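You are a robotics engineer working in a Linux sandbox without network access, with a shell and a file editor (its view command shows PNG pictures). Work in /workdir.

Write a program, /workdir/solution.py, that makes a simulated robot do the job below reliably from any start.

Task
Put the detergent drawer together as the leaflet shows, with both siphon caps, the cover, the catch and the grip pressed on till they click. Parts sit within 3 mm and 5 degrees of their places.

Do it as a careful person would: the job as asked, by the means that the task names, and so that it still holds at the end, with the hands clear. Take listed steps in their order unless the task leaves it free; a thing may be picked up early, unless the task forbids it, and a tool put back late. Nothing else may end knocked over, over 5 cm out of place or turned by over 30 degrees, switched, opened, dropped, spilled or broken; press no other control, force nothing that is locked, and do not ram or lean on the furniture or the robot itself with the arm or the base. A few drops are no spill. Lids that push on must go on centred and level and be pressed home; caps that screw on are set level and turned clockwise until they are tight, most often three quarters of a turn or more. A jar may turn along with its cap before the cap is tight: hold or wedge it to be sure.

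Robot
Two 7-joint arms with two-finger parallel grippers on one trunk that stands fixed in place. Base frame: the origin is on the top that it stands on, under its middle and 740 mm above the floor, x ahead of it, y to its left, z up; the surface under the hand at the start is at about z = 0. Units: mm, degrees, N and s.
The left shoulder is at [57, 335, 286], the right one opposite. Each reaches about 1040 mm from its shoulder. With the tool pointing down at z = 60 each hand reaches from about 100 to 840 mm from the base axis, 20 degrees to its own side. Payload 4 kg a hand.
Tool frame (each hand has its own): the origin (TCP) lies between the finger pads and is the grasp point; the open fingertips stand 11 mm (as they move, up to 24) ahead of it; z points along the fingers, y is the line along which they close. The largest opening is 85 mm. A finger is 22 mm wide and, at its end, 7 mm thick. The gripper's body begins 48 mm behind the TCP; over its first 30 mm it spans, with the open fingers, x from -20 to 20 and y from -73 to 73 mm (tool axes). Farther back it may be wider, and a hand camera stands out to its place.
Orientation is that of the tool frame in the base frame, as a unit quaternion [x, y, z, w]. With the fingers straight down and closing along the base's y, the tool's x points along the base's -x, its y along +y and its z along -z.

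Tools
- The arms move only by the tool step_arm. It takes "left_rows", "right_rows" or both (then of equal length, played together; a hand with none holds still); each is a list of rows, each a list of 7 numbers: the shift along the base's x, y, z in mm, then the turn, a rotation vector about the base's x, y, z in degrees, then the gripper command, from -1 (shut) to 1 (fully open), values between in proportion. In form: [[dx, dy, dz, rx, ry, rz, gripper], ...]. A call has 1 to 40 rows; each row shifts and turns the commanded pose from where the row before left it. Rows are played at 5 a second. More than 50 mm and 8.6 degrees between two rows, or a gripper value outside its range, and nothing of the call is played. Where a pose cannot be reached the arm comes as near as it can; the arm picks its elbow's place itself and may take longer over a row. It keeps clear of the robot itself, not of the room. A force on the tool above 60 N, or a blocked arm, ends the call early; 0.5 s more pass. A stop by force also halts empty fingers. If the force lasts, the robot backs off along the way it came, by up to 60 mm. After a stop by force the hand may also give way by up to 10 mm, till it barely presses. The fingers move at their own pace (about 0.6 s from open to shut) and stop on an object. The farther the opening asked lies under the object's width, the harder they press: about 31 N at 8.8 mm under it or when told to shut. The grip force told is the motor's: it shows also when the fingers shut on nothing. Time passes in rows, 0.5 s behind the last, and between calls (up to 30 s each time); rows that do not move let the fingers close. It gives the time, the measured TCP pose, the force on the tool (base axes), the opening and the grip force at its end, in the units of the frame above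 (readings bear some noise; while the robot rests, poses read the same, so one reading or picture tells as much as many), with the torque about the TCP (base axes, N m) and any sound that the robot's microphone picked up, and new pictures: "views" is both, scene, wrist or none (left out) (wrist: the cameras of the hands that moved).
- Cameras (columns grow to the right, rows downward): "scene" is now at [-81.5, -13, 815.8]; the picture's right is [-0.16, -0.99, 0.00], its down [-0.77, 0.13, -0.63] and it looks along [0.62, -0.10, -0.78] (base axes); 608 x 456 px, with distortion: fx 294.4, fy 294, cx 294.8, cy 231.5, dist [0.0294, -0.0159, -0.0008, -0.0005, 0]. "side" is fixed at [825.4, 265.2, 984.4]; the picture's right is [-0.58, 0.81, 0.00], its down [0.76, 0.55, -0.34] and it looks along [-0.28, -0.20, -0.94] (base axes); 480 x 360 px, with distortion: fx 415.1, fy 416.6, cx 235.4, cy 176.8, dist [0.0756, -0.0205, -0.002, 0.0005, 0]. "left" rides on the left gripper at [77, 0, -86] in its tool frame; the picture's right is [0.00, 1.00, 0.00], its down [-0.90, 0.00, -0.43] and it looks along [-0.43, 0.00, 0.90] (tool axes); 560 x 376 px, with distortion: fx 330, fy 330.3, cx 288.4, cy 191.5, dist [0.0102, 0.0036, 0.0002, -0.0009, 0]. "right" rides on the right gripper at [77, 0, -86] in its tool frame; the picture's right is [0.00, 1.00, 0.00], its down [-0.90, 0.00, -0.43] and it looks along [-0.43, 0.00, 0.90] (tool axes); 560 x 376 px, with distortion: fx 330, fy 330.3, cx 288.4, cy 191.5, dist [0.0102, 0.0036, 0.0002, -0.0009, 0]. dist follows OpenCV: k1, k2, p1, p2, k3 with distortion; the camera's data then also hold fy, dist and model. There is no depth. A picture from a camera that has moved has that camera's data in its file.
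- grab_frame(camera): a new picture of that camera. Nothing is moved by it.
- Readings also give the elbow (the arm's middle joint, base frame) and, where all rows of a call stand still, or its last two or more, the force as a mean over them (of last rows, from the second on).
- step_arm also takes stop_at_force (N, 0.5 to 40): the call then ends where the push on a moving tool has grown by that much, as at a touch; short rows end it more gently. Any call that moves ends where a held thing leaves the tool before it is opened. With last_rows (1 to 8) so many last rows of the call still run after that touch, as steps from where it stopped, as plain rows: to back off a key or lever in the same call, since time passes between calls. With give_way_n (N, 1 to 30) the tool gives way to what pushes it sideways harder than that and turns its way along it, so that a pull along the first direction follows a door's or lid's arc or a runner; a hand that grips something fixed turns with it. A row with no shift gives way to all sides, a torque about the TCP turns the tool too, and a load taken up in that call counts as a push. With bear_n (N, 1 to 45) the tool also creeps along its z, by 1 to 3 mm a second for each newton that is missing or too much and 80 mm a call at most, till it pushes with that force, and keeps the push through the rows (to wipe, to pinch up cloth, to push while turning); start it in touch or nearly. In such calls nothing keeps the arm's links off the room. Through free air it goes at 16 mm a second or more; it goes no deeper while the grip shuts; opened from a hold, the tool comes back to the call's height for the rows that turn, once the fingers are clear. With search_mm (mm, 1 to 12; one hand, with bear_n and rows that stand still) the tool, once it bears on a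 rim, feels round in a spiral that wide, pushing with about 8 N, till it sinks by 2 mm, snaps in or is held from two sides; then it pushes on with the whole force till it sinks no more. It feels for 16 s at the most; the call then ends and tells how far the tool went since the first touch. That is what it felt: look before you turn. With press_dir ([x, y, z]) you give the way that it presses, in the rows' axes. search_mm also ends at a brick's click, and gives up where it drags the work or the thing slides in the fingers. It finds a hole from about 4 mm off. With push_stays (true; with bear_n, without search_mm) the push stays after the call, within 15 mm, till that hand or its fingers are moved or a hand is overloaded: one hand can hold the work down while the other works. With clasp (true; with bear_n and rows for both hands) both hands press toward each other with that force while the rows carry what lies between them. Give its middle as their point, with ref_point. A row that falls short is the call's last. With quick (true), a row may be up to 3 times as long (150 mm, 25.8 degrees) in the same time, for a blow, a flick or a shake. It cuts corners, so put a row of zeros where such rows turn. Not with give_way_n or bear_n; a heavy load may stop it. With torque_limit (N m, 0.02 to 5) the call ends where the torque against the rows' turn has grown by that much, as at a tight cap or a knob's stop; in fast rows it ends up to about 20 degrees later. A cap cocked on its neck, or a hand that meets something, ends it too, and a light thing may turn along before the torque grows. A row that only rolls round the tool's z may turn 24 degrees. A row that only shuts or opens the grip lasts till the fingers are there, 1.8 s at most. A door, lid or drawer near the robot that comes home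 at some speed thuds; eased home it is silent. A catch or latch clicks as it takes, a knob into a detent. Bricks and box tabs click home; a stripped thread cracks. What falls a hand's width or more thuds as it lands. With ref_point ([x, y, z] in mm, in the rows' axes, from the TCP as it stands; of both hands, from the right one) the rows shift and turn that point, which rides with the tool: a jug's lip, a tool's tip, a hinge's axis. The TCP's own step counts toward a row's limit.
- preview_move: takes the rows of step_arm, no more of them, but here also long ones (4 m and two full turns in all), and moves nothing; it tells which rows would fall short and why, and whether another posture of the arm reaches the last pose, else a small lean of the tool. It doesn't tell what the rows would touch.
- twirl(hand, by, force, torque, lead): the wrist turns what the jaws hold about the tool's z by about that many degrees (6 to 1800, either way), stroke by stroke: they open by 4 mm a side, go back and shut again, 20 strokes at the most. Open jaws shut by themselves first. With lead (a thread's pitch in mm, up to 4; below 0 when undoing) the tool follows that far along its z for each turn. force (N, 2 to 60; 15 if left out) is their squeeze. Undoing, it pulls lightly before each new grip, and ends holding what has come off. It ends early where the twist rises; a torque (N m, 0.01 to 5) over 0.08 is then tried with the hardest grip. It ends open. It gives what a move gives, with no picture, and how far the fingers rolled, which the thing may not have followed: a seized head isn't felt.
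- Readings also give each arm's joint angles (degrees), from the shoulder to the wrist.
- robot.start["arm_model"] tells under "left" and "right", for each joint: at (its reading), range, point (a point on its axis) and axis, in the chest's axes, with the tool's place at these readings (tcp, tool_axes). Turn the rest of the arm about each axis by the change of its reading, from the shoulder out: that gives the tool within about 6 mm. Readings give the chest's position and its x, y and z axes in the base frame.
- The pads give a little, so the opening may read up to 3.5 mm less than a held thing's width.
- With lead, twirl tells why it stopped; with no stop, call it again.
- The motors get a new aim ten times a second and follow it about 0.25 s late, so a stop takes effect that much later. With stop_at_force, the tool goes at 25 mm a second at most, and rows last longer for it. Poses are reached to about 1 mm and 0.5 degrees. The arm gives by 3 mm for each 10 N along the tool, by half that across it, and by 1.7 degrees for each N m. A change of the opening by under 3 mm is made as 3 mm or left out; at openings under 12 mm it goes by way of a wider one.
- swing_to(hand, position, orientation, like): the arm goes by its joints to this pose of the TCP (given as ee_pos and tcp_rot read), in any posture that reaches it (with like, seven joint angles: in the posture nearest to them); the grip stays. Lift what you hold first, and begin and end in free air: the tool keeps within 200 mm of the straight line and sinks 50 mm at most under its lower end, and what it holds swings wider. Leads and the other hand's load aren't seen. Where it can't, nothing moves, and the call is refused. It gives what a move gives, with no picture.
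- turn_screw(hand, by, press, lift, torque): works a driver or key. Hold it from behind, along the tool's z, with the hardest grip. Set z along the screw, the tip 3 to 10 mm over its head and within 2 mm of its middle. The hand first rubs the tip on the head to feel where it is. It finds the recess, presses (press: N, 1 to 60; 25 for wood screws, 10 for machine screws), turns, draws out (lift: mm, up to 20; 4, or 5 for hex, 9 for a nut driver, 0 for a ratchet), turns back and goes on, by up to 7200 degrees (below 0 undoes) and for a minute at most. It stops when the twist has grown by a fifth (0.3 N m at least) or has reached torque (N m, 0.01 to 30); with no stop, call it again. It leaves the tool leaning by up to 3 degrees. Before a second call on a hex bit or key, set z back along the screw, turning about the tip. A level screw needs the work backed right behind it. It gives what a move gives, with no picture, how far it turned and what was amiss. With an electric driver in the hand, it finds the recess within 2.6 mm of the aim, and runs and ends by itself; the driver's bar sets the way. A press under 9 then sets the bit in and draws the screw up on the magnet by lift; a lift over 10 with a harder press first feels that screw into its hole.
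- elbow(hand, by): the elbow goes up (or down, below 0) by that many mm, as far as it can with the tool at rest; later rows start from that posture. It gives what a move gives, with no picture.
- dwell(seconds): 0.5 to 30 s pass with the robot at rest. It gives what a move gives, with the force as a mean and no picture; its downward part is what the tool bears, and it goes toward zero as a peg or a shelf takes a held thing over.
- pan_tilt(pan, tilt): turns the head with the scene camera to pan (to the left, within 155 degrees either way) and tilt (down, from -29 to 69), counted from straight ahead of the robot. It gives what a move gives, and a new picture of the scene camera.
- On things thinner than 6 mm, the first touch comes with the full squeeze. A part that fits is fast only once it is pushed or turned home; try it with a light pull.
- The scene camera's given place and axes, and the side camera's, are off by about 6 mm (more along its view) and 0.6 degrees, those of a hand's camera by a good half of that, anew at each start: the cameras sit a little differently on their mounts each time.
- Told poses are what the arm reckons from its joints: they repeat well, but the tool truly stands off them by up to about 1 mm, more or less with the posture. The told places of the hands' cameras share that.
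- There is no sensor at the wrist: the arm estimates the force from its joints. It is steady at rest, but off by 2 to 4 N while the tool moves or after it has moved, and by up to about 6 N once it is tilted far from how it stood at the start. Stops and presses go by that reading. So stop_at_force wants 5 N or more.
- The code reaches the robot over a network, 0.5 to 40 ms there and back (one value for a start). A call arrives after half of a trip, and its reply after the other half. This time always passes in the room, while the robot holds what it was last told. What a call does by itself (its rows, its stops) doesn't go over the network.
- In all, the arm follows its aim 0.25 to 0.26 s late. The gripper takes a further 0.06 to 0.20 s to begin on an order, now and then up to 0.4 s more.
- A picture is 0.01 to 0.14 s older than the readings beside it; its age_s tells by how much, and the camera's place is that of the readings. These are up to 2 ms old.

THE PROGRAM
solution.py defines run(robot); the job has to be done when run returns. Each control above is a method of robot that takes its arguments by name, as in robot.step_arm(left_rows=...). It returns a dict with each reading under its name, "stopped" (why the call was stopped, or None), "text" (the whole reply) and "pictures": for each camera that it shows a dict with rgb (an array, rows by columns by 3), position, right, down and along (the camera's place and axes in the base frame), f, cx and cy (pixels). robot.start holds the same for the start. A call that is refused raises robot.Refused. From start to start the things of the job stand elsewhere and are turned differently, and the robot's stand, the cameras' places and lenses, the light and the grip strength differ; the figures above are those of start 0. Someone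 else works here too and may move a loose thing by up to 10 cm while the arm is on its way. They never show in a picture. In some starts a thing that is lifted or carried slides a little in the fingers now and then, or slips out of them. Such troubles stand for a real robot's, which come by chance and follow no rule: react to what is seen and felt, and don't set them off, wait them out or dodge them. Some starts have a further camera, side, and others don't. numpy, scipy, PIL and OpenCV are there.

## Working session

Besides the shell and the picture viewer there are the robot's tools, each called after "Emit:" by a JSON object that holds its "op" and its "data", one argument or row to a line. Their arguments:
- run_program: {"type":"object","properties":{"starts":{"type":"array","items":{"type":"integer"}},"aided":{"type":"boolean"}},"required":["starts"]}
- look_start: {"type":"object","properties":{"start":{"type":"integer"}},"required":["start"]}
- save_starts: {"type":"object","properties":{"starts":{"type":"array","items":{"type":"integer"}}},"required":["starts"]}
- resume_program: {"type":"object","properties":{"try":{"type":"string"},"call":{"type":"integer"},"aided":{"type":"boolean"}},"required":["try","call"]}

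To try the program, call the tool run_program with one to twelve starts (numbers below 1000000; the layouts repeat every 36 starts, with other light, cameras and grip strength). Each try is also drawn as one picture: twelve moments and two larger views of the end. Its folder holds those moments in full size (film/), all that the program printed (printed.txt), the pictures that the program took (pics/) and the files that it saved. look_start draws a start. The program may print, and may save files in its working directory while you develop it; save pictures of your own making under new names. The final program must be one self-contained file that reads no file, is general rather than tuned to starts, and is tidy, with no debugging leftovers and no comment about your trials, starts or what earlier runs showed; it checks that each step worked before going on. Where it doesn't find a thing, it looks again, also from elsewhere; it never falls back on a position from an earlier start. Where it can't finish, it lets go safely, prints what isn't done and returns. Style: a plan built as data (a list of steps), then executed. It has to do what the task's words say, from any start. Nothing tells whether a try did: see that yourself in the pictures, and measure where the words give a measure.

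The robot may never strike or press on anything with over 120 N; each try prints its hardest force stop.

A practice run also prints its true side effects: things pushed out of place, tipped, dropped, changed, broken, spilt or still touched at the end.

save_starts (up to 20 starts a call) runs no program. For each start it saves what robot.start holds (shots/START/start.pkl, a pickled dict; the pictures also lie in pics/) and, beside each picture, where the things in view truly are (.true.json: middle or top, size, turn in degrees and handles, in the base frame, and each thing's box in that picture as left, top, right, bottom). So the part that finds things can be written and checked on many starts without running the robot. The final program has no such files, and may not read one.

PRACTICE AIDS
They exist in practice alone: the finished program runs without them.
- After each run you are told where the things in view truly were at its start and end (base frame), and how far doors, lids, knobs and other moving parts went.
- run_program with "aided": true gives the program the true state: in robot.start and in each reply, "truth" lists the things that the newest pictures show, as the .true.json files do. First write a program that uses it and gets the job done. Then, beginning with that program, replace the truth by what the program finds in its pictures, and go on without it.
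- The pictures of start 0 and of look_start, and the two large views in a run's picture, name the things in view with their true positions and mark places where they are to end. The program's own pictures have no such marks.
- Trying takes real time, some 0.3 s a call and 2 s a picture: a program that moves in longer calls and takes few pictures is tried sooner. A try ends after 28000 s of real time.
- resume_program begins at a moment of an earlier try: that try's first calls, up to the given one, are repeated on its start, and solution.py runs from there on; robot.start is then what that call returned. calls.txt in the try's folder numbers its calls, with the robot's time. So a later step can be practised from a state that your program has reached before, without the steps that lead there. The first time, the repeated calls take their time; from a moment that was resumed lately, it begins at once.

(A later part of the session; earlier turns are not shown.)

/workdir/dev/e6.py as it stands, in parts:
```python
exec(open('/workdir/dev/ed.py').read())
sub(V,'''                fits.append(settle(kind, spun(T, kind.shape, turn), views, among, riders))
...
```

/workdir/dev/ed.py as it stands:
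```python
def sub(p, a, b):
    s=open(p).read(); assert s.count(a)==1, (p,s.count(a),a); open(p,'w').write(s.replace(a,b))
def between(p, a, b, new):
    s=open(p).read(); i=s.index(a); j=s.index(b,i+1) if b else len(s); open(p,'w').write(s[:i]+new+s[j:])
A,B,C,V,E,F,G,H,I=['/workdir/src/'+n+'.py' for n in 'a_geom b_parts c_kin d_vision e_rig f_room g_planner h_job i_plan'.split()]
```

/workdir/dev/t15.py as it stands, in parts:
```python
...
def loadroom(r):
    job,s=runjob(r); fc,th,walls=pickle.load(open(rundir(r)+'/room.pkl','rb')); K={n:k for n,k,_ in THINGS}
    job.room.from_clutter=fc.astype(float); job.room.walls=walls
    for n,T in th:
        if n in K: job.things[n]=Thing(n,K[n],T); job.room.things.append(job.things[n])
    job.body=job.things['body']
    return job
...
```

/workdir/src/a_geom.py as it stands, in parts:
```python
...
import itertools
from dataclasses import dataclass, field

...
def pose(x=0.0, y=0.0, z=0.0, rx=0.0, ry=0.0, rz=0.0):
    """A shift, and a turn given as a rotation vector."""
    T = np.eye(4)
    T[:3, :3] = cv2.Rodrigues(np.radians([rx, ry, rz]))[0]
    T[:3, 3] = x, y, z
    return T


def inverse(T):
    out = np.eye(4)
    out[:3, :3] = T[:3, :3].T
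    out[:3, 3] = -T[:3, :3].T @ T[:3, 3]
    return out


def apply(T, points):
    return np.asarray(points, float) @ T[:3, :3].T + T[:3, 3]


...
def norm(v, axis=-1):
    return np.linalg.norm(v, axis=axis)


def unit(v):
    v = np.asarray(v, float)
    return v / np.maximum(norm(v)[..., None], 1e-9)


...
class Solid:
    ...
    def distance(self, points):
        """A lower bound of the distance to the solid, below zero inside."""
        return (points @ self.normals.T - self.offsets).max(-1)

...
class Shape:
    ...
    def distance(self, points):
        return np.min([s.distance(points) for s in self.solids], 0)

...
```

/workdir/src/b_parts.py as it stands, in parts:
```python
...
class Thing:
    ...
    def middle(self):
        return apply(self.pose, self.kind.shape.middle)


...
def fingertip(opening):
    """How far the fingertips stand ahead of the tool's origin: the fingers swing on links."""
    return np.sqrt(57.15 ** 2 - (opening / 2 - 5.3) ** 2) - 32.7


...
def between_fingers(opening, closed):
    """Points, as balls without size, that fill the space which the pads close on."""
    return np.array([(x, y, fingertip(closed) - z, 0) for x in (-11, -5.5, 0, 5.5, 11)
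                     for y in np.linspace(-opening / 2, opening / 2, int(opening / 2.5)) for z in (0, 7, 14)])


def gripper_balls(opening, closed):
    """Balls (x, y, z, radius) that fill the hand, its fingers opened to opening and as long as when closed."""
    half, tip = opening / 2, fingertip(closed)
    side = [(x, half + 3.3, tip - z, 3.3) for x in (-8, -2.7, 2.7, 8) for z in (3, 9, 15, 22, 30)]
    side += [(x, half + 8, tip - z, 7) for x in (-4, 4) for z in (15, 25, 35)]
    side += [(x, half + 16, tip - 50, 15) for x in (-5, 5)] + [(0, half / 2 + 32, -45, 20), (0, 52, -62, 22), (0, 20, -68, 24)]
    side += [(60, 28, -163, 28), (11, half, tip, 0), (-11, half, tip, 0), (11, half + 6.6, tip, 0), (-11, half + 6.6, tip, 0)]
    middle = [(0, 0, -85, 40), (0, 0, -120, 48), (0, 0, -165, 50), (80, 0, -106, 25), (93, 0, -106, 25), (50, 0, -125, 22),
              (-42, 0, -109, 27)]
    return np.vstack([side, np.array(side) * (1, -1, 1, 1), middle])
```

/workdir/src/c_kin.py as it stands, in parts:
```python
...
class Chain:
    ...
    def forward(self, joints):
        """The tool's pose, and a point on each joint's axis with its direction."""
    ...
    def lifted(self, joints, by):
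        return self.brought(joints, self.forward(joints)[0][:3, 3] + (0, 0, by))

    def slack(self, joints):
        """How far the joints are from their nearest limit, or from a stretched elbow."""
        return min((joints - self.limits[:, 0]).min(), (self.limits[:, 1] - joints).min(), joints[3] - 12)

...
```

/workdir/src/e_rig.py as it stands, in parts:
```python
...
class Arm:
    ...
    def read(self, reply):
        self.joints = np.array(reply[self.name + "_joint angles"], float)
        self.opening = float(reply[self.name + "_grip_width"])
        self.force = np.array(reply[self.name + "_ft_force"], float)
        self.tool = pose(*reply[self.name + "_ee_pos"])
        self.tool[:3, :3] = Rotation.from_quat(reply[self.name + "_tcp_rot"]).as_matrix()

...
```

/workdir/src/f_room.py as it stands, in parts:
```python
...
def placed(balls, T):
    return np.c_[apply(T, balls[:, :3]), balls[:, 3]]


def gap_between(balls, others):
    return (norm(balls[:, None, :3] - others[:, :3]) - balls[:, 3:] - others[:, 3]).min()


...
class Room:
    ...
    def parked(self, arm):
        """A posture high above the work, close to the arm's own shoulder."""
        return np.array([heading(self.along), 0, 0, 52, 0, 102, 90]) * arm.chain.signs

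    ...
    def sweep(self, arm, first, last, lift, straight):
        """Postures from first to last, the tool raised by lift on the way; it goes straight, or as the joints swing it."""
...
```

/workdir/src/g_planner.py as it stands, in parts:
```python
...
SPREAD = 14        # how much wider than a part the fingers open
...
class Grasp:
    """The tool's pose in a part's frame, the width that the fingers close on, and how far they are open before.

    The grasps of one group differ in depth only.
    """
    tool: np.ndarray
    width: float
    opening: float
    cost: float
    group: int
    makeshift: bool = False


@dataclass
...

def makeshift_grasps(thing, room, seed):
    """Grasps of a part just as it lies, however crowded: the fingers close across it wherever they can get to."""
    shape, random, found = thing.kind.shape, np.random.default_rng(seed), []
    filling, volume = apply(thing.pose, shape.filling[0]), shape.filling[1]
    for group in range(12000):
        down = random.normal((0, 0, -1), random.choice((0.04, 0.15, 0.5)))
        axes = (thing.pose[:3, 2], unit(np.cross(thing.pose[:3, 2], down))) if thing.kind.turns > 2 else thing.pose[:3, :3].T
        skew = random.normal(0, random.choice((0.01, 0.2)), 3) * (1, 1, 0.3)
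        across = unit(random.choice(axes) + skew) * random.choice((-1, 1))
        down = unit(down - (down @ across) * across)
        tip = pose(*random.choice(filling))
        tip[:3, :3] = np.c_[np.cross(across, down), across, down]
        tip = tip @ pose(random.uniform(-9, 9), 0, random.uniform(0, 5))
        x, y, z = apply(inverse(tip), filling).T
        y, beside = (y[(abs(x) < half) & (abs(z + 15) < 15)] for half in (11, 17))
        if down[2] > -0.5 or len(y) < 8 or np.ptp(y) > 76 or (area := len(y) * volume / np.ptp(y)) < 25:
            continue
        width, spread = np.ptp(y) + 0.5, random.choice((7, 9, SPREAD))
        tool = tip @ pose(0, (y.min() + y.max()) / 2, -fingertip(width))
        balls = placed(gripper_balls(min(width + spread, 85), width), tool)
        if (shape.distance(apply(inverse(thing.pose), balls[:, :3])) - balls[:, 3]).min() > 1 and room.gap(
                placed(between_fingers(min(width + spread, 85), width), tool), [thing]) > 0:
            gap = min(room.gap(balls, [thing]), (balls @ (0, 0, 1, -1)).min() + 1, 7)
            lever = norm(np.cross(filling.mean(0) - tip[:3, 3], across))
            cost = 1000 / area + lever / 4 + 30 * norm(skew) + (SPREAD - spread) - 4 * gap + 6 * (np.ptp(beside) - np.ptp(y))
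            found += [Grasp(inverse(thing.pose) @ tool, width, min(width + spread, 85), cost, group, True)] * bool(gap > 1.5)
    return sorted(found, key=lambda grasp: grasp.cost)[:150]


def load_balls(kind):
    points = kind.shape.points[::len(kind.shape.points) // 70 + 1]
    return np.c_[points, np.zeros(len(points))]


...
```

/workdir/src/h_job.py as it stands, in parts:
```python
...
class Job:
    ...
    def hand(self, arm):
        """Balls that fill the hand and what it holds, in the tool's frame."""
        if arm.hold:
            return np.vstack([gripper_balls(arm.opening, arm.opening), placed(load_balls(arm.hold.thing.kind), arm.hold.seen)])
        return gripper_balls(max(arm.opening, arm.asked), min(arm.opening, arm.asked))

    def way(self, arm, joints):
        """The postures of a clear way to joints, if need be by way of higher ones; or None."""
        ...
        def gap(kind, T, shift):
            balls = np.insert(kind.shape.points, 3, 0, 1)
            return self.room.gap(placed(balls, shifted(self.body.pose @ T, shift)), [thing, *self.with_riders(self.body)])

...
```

```bash
cd /workdir && cat > dev/t59.py <<'EOF'
exec(open('/workdir/dev/t15.py').read().split("if __name__")[0])
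job=loadroom('36.2'); L,Rr=job.rig.arms; job.arm=Rr
th=job.things['first siphon cap']; th.pose=pose(200,150,0)
Rr.joints=np.array([87.6,67.6,-38.1,74.2,68.7,100.9,23.9]); Rr.opening=Rr.asked=31; Rr.tool=Rr.chain.forward(Rr.joints)[0]
room=job.room; hand=job.hand(Rr)
def parts(q):
    other_tool, other_links = L.links(room.parked(L)); other_links=np.vstack([other_links, placed(np.array([[0, 0, -30, 75], [25, 0, -130, 90]]), other_tool)])
    tool, links = Rr.links(q); h=placed(hand,tool); b=h[h[:,3]>10]
    return tool[:3,3].round(), np.round([room.gap(links[2:]), room.gap(h), gap_between(np.vstack([links,b]),other_links)-15, gap_between(b,links[:5])-10,(np.vstack([links,b])@(0,0,1,-1)).min()-3, Rr.chain.slack(q)],1)
print(*parts(Rr.joints))
for hgt in (50,150,300): print(hgt,*parts(Rr.chain.lifted(Rr.joints,hgt)))
for g in ([73.57,38.23,-0.03,92.04,0.03,49.73,76.39],room.parked(Rr)):
    g=np.array(g); print('goal',*parts(g))
    for q in room.sweep(Rr,Rr.joints,g,30,False)[::2]: print('   ',*parts(q))
    print(job.way(Rr,g))
EOF
python dev/t59.py; sed -n '/def lifted/,$p' src/c_kin.py
```

```text
[135. 168.  77.] [ 13.4  22.6  77.2 205.5  39.7  16.1]
50 [135. 168. 127.] [ -6.9  24.2  83.7 205.5  88.2  16.1]
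150 [135. 168. 227.] [-28.9  31.2  65.1 205.5 186.7  16.1]
300 [135. 168. 377.] [-58.7  40.   48.1 205.5 302.4  16.1]
goal [200. 150. 103.] [ 40.   40.  100.6 293.6 111.8  53. ]
    [135. 168.  77.] [ 13.4  22.6  77.2 205.5  39.7  16.1]
    [147. 141. 106.] [ -3.5  37.7  55.7 226.2  86.1  24.6]
    [153. 119. 116.] [ -0.8  40.   28.1 240.  110.7  33.2]
    [155. 107. 120.] [ 15.5  40.   24.5 251.8 117.8  41.7]
    [159. 109. 124.] [ 35.6  40.   44.9 264.5 125.9  50.2]
    [172. 125. 124.] [ 40.   40.   76.8 277.3 129.3  53.6]
    [200. 150. 103.] [ 40.   40.  100.6 293.6 111.8  53. ]
no way [ 87.6  67.6 -38.1  74.2  68.7 100.9  23.9] [73.57 38.23 -0.03 92.04  0.03 49.73 76.39]
None
goal [ 443. -329.  622.] [ 40.    2.7 458.6 205.7 314.7  15. ]
    [135. 168.  77.] [ 13.4  22.6  77.2 205.5  39.7  16.1]
    [166. 164. 102.] [  6.8  -2.1  45.  205.5  67.4  16.1]
    [196. 157. 128.] [ -8.4 -17.3   8.7 205.5  96.6  16. ]
    [225. 148. 154.] [-27.   -4.8 -25.7 205.4 127.5  16. ]
    [253. 137. 179.] [-19.   26.7 -37.  205.4 159.9  15.9]
    [279. 124. 205.] [  6.7  40.  -21.  205.4 189.1  15.9]
    [305. 110. 228.] [ 35.8  40.   -2.5 205.3 211.   15.9]
    [328.  95. 248.] [ 40.   40.   32.4 205.3 230.9  15.8]
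    [350.  78. 268.] [ 40.   40.   71.2 205.3 251.3  15.8]
    [371.  60. 288.] [ 40.   40.  106.3 205.3 272.1  15.7]
    [390.  40. 308.] [ 40.   40.   88.4 205.3 293.4  15.7]
    [407.  20. 329.] [ 40.   40.   70.7 205.3 299.2  15.7]
    [423.  -0. 349.] [ 40.   40.   65.  205.3 301.2  15.6]
    [437. -22. 369.] [ 40.   40.   71.8 205.3 303.1  15.6]
    [449. -44. 389.] [ 40.   40.   89.5 205.3 304.8  15.5]
    [460. -66. 409.] [ 40.   40.  115.3 205.3 306.4  15.5]
    [469. -89. 430.] [ 40.   40.  146.4 205.4 307.8  15.4]
    [ 476. -112.  450.] [ 40.   40.  180.7 205.4 309.1  15.4]
    [ 481. -135.  470.] [ 40.   40.  216.7 205.4 310.2  15.4]
    [ 485. -158.  490.] [ 40.   40.  253.2 205.4 311.2  15.3]
    [ 487. -181.  510.] [ 40.   40.  289.5 205.5 312.   15.3]
    [ 487. -204.  531.] [ 40.   40.  324.9 205.5 312.8  15.2]
    [ 484. -227.  548.] [ 40.   40.  355.4 205.5 313.3  15.2]
    [ 480. -249.  563.] [ 40.   40.  384.2 205.5 313.8  15.2]
    [ 474. -270.  578.] [ 40.   40.  404.2 205.6 314.2  15.1]
    [ 466. -291.  592.] [ 40.   40.  422.3 205.6 314.4  15.1]
    [ 456. -310.  607.] [ 40.   23.  440.6 205.6 314.6  15. ]
    [ 443. -329.  622.] [ 40.    2.7 458.6 205.7 314.7  15. ]
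no way [ 87.6  67.6 -38.1  74.2  68.7 100.9  23.9] [  0.   0.  -0.  52.  -0. 102. -90.]
None
    def lifted(self, joints, by):
        return self.brought(joints, self.forward(joints)[0][:3, 3] + (0, 0, by))

    def slack(self, joints):
        """How far the joints are from their nearest limit, or from a stretched elbow."""
        return min((joints - self.limits[:, 0]).min(), (self.limits[:, 1] - joints).min(), joints[3] - 12)

    def ease(self, joints):
        """The slack for straight moves of the tool, which also need a bent wrist."""
        return min(self.slack(joints), abs(joints[5]) - 6)
```

```bash
cd /workdir && cat > /tmp/e1.py <<'EOF'
exec(open('/workdir/dev/ed.py').read())
# finger model
between(B, "def gripper_balls(", "    side += [(60, 28", '''def gripper_balls(opening, closed, snug=False):
    """Balls (x, y, z, radius) that fill the hand, its fingers opened to opening and as long as when closed.

    Unless snug, they leave a little to spare behind the fingers.
    """
    half, tip = opening / 2, fingertip(closed)
    side = [(x, half + 3.3, tip - z, 3.3) for x in (-8, -2.7, 2.7, 8) for z in (3, 9, 15, 22, 30)]
    if snug:
        side += [(x, half + 9.7, tip - z, 3.2) for x in (-4.5, 0, 4.5) for z in range(10, 36, 4)]
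        side += [(x, half + 13, tip - 49, 13) for x in (-5, 5)]
    else:
        side += [(x, half + 8, tip - z, 7) for x in (-4, 4) for z in (15, 25, 35)]
        side += [(x, half + 16, tip - 50, 15) for x in (-5, 5)]
    side += [(0, half / 2 + 32, -45, 20), (0, 52, -62, 22), (0, 20, -68, 24)]
''')
between(G, "def makeshift_grasps(", "def load_balls(", '''def crosswise_grasps(thing, seed):
    """Grasps of a part just as it lies: the fingers close across it anywhere, from above or aslant."""
    shape, random, found = thing.kind.shape, np.random.default_rng(seed), []
    filling, volume = apply(thing.pose, shape.filling[0]), shape.filling[1]
    for group in range(20000):
        down = random.normal((0, 0, -1), random.choice((0.01, 0.04, 0.15, 0.5)))
        axes = (thing.pose[:3, 2], unit(np.cross(thing.pose[:3, 2], random.normal(down, 1)))) if thing.kind.turns > 2 else thing.pose[:3, :3].T
        skew = random.normal(0, random.choice((0.01, 0.2)), 3) * (1, 1, 0.3)
        across = unit(random.choice(axes) + skew) * random.choice((-1, 1))
        down = unit(down - (down @ across) * across)
        tip = pose(*random.choice(filling))
        tip[:3, :3] = np.c_[np.cross(across, down), across, down]
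        tip = tip @ pose(random.uniform(-9, 9), 0, random.uniform(0, 5))
        x, y, z = apply(inverse(tip), filling).T
        y, beside = (y[(abs(x) < half) & (abs(z + 15) < 15)] for half in (11, 17))
        if down[2] > -0.5 or len(y) < 8 or np.ptp(y) > 76 or (area := len(y) * volume / np.ptp(y)) < 25:
            continue
        width, spread = np.ptp(y) + 0.5, random.choice((5, 7, 9, SPREAD))
        aside = random.uniform(-1, 1) * (spread / 2 - 1.5) * random.choice((0, 1))
        tool = inverse(thing.pose) @ tip @ pose(0, (y.min() + y.max()) / 2 + aside, -fingertip(width))
        balls = placed(gripper_balls(min(width + spread, 85), width, True), tool)
        if (shape.distance(balls[:, :3]) - balls[:, 3]).min() > 1:
            lever = norm(np.cross(filling.mean(0) - tip[:3, 3], across))
            cost = 1000 / area + lever / 4 + 30 * norm(skew) + (SPREAD - spread + 2 * abs(aside)) + 6 * (np.ptp(beside) - np.ptp(y))
            found.append(Grasp(tool, width, min(width + spread, 85), cost, group, True, aside))
    return found


def makeshift_grasps(choices, thing, T, room):
    """The best of some grasps that leave room for the fingers, however crowded the part lies at pose T."""
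    found = []
    for grasp in choices:
        balls = placed(gripper_balls(grasp.opening, grasp.width, True), T @ grasp.tool)
        gap = min(room.gap(balls, [thing]), (balls @ (0, 0, 1, -1)).min() + 1, 8)
        if gap > 1 and room.gap(placed(between_fingers(grasp.opening, grasp.width), T @ grasp.tool), [thing]) > 0:
            found.append(replace(grasp, cost=grasp.cost + 40 / gap - 2 * gap))
    return sorted(found, key=lambda grasp: grasp.cost)[:150]


''')
sub(A, "from dataclasses import dataclass, field", "from dataclasses import dataclass, field, replace")
sub(G, "    makeshift: bool = False\n", "    makeshift: bool = False\n    aside: float = 0.0\n")
sub(G, "    The grasps of one group differ in depth only.\n", "    The grasps of one group differ in depth only.  A makeshift one may stand aside from the part's middle.\n")
EOF
python /tmp/e1.py; sed -n '/^def shape_of\|class Shape/,/^class \|^def /p' src/a_geom.py | head -90
```

```text
class Shape:
    """Convex solids joined into one thing, with points along its outward edges and along marks on its faces."""

    def __init__(self, *solids, spacing=2.0, marks=None):
        self.solids = solids
        self.corners = np.vstack([s.corners for s in solids])
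        self.low, self.high = self.corners.min(0), self.corners.max(0)
        self.middle = (self.low + self.high) / 2
        self.radius = norm(self.corners - self.middle).max()
        points, steps, faces = edge_points(np.vstack([s.edges for s in solids]), spacing)
        bare = np.min([self.distance(points + 0.2 * faces[:, k] - 0.06 * faces[:, 1 - k]) for k in (0, 1)], 0) > 0
        outline = [(points[bare], steps[bare], faces[bare])] + ([] if marks is None else [edge_points(marks, spacing / 2)])
        self.points, self.steps, self.faces = (np.concatenate(a) for a in zip(*outline))
        self.marked = np.arange(len(self.points)) >= bare.sum()
        self.sharp = (self.faces[:, 0] * self.faces[:, 1]).sum(1) < 0.68

    def distance(self, points):
        return np.min([s.distance(points) for s in self.solids], 0)

    def filling(self):
        """Points spread evenly through the thing, and the volume that each stands for."""
        points = np.random.default_rng(0).uniform(self.low, self.high, (3000, 3))
        return points[self.distance(points) < 0], np.prod(self.high - self.low) / len(points)

    def hides(self, eye, points, margin=0.0):
        return np.any([s.hides(eye, points, margin) for s in self.solids], 0)

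    def seen_from(self, eye):
        """Which edge points show from eye."""
        facing = np.einsum("nkj,nj->nk", self.faces, unit(eye - self.points))
        shown = (facing > 0).sum(1)
        index = np.flatnonzero(np.where(self.marked, facing[:, 0] > 0.25, (shown == 1) | (shown == 2) & self.sharp))
        return index[~self.hides(eye, self.points[index] + 0.15 * unit(self.faces[index].sum(1)))]
```

```bash
cd /workdir && cat > /tmp/e1.py <<'EOF'
exec(open('/workdir/dev/ed.py').read())
sub(G, """        axes = (thing.pose[:3, 2], unit(np.cross(thing.pose[:3, 2], random.normal(down, 1)))) if thing.kind.turns > 2 else thing.pose[:3, :3].T
""", """        axes = thing.pose[:3, :3].T
        if thing.kind.turns > 2:
            axes = axes[2], unit(np.cross(axes[2], random.normal(down, float(abs(axes[2, 2]) > 0.95))))
""")
EOF
python /tmp/e1.py; for s in 1 2 3 4 5 6 7; do echo == $s; grep -A2 "\] tumbled" runs/036_start$s/log.txt | grep -v "view\|^--" | awk '/tumbled/{t=$0; next} /TRUE (release|siphon)/{print t; print $0}' | sed 's/array//g; s/  */ /g; s/), (0.*//' | paste - - | grep " 1[0-9].0\]\| 24.0\]" | cut -c1-150 | head -7; done; ls runs/036_start7/tumbled*
```

```text
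== 1
[92 213s] tumbled [(0.8, 217, ([197., 497., 24.]), 0	[92 213s] TRUE siphon cap [197.0, 497.0, 24.0] 0 51.0
[229 493s] tumbled [(0.88, 339, ([241., 540., 44.]), 54	[229 493s] TRUE siphon cap [179.0, 511.0, 24.0] 0 -109.0
[392 800s] tumbled [(0.59, 78, ([365., 571., 18.]), 114	[392 800s] TRUE release catch [366.0, 569.0, 14.0] 0 175.0
[407 853s] tumbled [(0.66, 107, ([365., 571., 17.]), 109	[407 853s] TRUE release catch [366.0, 569.0, 14.0] 0 175.0
[421 905s] tumbled [(0.52, 38, ([369., 569., 17.]), 116	[421 905s] TRUE release catch [366.0, 569.0, 14.0] 0 175.0
[435 956s] tumbled [(0.57, 65, ([369., 569., 13.]), 156	[435 956s] TRUE release catch [366.0, 569.0, 14.0] 0 175.0
[449 1003s] tumbled [(0.64, 97, ([369., 569., 13.]), 163	[449 1003s] TRUE release catch [366.0, 569.0, 14.0] 0 175.0
== 2
[113 236s] tumbled [(0.81, 226, ([349., 88., 12.]), 88	[113 236s] TRUE siphon cap [349.0, 89.0, 13.0] 90 83.0
[220 467s] tumbled [(0.74, 175, ([355., 99., 24.]), 1	[220 467s] TRUE siphon cap [354.0, 100.0, 24.0] 0 -20.0
[393 782s] tumbled [(0.55, 73, ([428., 140., 16.]), 24	[393 782s] TRUE release catch [426.0, 143.0, 14.0] 0 60.0
[406 834s] tumbled [(0.57, 87, ([427., 140., 14.]), 10	[406 834s] TRUE release catch [426.0, 143.0, 14.0] 0 60.0
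[419 888s] tumbled [(0.7, 173, ([426., 141., 14.]), 1	[419 888s] TRUE release catch [426.0, 143.0, 14.0] 0 60.0
[433 936s] tumbled [(0.69, 170, ([426., 141., 14.]), 1	[433 936s] TRUE release catch [426.0, 143.0, 14.0] 0 60.0
[447 988s] tumbled [(0.71, 196, ([426., 141., 13.]), 1	[447 988s] TRUE release catch [426.0, 143.0, 14.0] 0 60.0
== 3
[221 464s] tumbled [(0.92, 252, ([472., 376., 13.]), 91	[221 464s] TRUE siphon cap [480.0, 402.0, 24.0] 0 -66.0
[221 464s] tumbled [(0.92, 252, ([472., 376., 13.]), 91	[221 464s] TRUE siphon cap [473.0, 377.0, 13.0] 89 117.0
[236 517s] tumbled [(0.91, 237, ([472., 377., 13.]), 93	[236 517s] TRUE siphon cap [480.0, 402.0, 24.0] 0 -66.0
[236 517s] tumbled [(0.91, 237, ([472., 377., 13.]), 93	[236 517s] TRUE siphon cap [473.0, 377.0, 13.0] 89 117.0
[251 573s] tumbled [(0.89, 230, ([472., 376., 13.]), 93	[251 573s] TRUE siphon cap [480.0, 402.0, 24.0] 0 -66.0
[251 573s] tumbled [(0.89, 230, ([472., 376., 13.]), 93	[251 573s] TRUE siphon cap [473.0, 377.0, 13.0] 89 117.0
[266 629s] tumbled [(0.91, 237, ([472., 376., 13.]), 93	[266 629s] TRUE siphon cap [480.0, 402.0, 24.0] 0 -66.0
== 4
[66 149s] tumbled [(0.38, -37, ([638., 72., 62.]), 57	[66 149s] TRUE siphon cap [480.0, 90.0, 13.0] 90 30.0
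[96 205s] tumbled [(0.82, 231, ([480., 90., 13.]), 90	[96 205s] TRUE siphon cap [480.0, 90.0, 13.0] 90 30.0
[255 528s] tumbled [(0.68, 137, ([557., 153., 24.]), 7	[255 528s] TRUE siphon cap [558.0, 151.0, 24.0] 0 4.0
[255 528s] tumbled [(0.68, 137, ([557., 153., 24.]), 7	[255 528s] TRUE siphon cap [559.0, 221.0, 24.0] 0 -114.0
[268 576s] tumbled [(0.76, 188, ([558., 151., 24.]), 1	[268 576s] TRUE siphon cap [558.0, 151.0, 24.0] 0 4.0
[268 576s] tumbled [(0.76, 188, ([558., 151., 24.]), 1	[268 576s] TRUE siphon cap [559.0, 221.0, 24.0] 0 -114.0
[281 626s] tumbled [(0.76, 193, ([558., 151., 23.]), 1	[281 626s] TRUE siphon cap [558.0, 151.0, 24.0] 0 4.0
== 5
[191 357s] tumbled [(0.77, 211, ([576., 105., 23.]), 1	[191 357s] TRUE siphon cap [571.0, 70.0, 24.0] 0 -78.0
[191 357s] tumbled [(0.77, 211, ([576., 105., 23.]), 1	[191 357s] TRUE siphon cap [576.0, 104.0, 24.0] 0 -79.0
[353 634s] tumbled [(0.79, 194, ([603., 189., 15.]), 90	[353 634s] TRUE release catch [602.0, 189.0, 16.0] 90 -112.0
[366 691s] tumbled [(0.86, 180, ([602., 189., 14.]), 87	[366 691s] TRUE release catch [602.0, 189.0, 16.0] 90 -112.0
[379 748s] tumbled [(0.86, 182, ([602., 189., 14.]), 88	[379 748s] TRUE release catch [602.0, 189.0, 16.0] 90 -112.0
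[392 804s] tumbled [(0.83, 155, ([602., 189., 14.]), 88	[392 804s] TRUE release catch [602.0, 189.0, 16.0] 90 -112.0
[405 860s] tumbled [(0.88, 189, ([602., 189., 15.]), 88	[405 860s] TRUE release catch [602.0, 189.0, 16.0] 90 -112.0
== 6
[221 431s] tumbled [(0.86, 227, ([448., 127., 13.]), 89	[221 431s] TRUE siphon cap [448.0, 127.0, 13.0] 90 -35.0
[221 431s] tumbled [(0.86, 227, ([448., 127., 13.]), 89	[221 431s] TRUE siphon cap [416.0, 120.0, 24.0] 0 -175.0
[235 483s] tumbled [(0.9, 233, ([448., 127., 12.]), 87	[235 483s] TRUE siphon cap [448.0, 127.0, 13.0] 90 -35.0
[235 483s] tumbled [(0.9, 233, ([448., 127., 12.]), 87	[235 483s] TRUE siphon cap [416.0, 120.0, 24.0] 0 -175.0
[249 535s] tumbled [(0.86, 215, ([448., 127., 12.]), 89	[249 535s] TRUE siphon cap [448.0, 127.0, 13.0] 90 -35.0
[249 535s] tumbled [(0.86, 215, ([448., 127., 12.]), 89	[249 535s] TRUE siphon cap [416.0, 120.0, 24.0] 0 -175.0
[263 590s] tumbled [(0.85, 209, ([448., 127., 12.]), 90	[263 590s] TRUE siphon cap [448.0, 127.0, 13.0] 90 -35.0
== 7
[356 681s] tumbled [(0.79, 160, ([565., 145., 16.]), 170	[356 681s] TRUE release catch [565.0, 145.0, 14.0] 180 -176.0
[370 731s] tumbled [(0.95, 222, ([564., 145., 15.]), 179	[370 731s] TRUE release catch [565.0, 145.0, 14.0] 180 -176.0
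[384 784s] tumbled [(0.96, 229, ([564., 145., 15.]), 179	[384 784s] TRUE release catch [565.0, 145.0, 14.0] 180 -176.0
[398 840s] tumbled [(0.97, 229, ([564., 145., 15.]), 179	[398 840s] TRUE release catch [565.0, 145.0, 14.0] 180 -176.0
[412 887s] tumbled [(0.96, 224, ([564., 145., 15.]), 179	[412 887s] TRUE release catch [565.0, 145.0, 14.0] 180 -176.0
runs/036_start7/tumbled057.pkl
runs/036_start7/tumbled061.pkl
runs/036_start7/tumbled065.pkl
runs/036_start7/tumbled069.pkl
runs/036_start7/tumbled073.pkl
runs/036_start7/tumbled085.pkl
```

```bash
cd /workdir && ls && wc -l src/* bak/solution_035.py && diff -r src bak/src_13
```

```text
bak
build.py
dev
pics
runs
shots
solution.py
src
start0
tab.py
tab.txt
tab2.py
   184 src/a_geom.py
   165 src/b_parts.py
    93 src/c_kin.py
   416 src/d_vision.py
   113 src/e_rig.py
   168 src/f_room.py
   268 src/g_planner.py
   623 src/h_job.py
    34 src/i_plan.py
  2010 bak/solution_035.py
  4074 total
diff -r src/a_geom.py bak/src_13/a_geom.py
12c12
< from dataclasses import dataclass, field, replace
---
> from dataclasses import dataclass, field
diff -r src/b_parts.py bak/src_13/b_parts.py
148,152c148,149
< def gripper_balls(opening, closed, snug=False):
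<     """Balls (x, y, z, radius) that fill the hand, its fingers opened to opening and as long as when closed.
< 
<     Unless snug, they leave a little to spare behind the fingers.
<     """
---
> def gripper_balls(opening, closed):
>     """Balls (x, y, z, radius) that fill the hand, its fingers opened to opening and as long as when closed."""
155,161c152,153
<     if snug:
<         side += [(x, half + 9.7, tip - z, 3.2) for x in (-4.5, 0, 4.5) for z in range(10, 36, 4)]
<         side += [(x, half + 13, tip - 49, 13) for x in (-5, 5)]
<     else:
<         side += [(x, half + 8, tip - z, 7) for x in (-4, 4) for z in (15, 25, 35)]
<         side += [(x, half + 16, tip - 50, 15) for x in (-5, 5)]
<     side += [(0, half / 2 + 32, -45, 20), (0, 52, -62, 22), (0, 20, -68, 24)]
---
>     side += [(x, half + 8, tip - z, 7) for x in (-4, 4) for z in (15, 25, 35)]
>     side += [(x, half + 16, tip - 50, 15) for x in (-5, 5)] + [(0, half / 2 + 32, -45, 20), (0, 52, -62, 22), (0, 20, -68, 24)]
diff -r src/g_planner.py bak/src_13/g_planner.py
40c40
<     The grasps of one group differ in depth only.  A makeshift one may stand aside from the part's middle.
---
>     The grasps of one group differ in depth only.
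48d47
<     aside: float = 0.0
86,87c85,86
< def crosswise_grasps(thing, seed):
<     """Grasps of a part just as it lies: the fingers close across it anywhere, from above or aslant."""
---
> def makeshift_grasps(thing, room, seed):
>     """Grasps of a part just as it lies, however crowded: the fingers close across it wherever they can get to."""
90,94c89,91
<     for group in range(20000):
<         down = random.normal((0, 0, -1), random.choice((0.01, 0.04, 0.15, 0.5)))
<         axes = thing.pose[:3, :3].T
<         if thing.kind.turns > 2:
<             axes = axes[2], unit(np.cross(axes[2], random.normal(down, float(abs(axes[2, 2]) > 0.95))))
---
>     for group in range(12000):
>         down = random.normal((0, 0, -1), random.choice((0.04, 0.15, 0.5)))
>         axes = (thing.pose[:3, 2], unit(np.cross(thing.pose[:3, 2], down))) if thing.kind.turns > 2 else thing.pose[:3, :3].T
105,109c102,107
<         width, spread = np.ptp(y) + 0.5, random.choice((5, 7, 9, SPREAD))
<         aside = random.uniform(-1, 1) * (spread / 2 - 1.5) * random.choice((0, 1))
<         tool = inverse(thing.pose) @ tip @ pose(0, (y.min() + y.max()) / 2 + aside, -fingertip(width))
<         balls = placed(gripper_balls(min(width + spread, 85), width, True), tool)
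<         if (shape.distance(balls[:, :3]) - balls[:, 3]).min() > 1:
---
>         width, spread = np.ptp(y) + 0.5, random.choice((7, 9, SPREAD))
>         tool = tip @ pose(0, (y.min() + y.max()) / 2, -fingertip(width))
>         balls = placed(gripper_balls(min(width + spread, 85), width), tool)
>         if (shape.distance(apply(inverse(thing.pose), balls[:, :3])) - balls[:, 3]).min() > 1 and room.gap(
>                 placed(between_fingers(min(width + spread, 85), width), tool), [thing]) > 0:
>             gap = min(room.gap(balls, [thing]), (balls @ (0, 0, 1, -1)).min() + 1, 7)
111,123c109,110
<             cost = 1000 / area + lever / 4 + 30 * norm(skew) + (SPREAD - spread + 2 * abs(aside)) + 6 * (np.ptp(beside) - np.ptp(y))
<             found.append(Grasp(tool, width, min(width + spread, 85), cost, group, True, aside))
<     return found
< 
< 
< def makeshift_grasps(choices, thing, T, room):
<     """The best of some grasps that leave room for the fingers, however crowded the part lies at pose T."""
<     found = []
<     for grasp in choices:
<         balls = placed(gripper_balls(grasp.opening, grasp.width, True), T @ grasp.tool)
<         gap = min(room.gap(balls, [thing]), (balls @ (0, 0, 1, -1)).min() + 1, 8)
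<         if gap > 1 and room.gap(placed(between_fingers(grasp.opening, grasp.width), T @ grasp.tool), [thing]) > 0:
<             found.append(replace(grasp, cost=grasp.cost + 40 / gap - 2 * gap))
---
>             cost = 1000 / area + lever / 4 + 30 * norm(skew) + (SPREAD - spread) - 4 * gap + 6 * (np.ptp(beside) - np.ptp(y))
>             found += [Grasp(inverse(thing.pose) @ tool, width, min(width + spread, 85), cost, group, True)] * bool(gap > 1.5)
```

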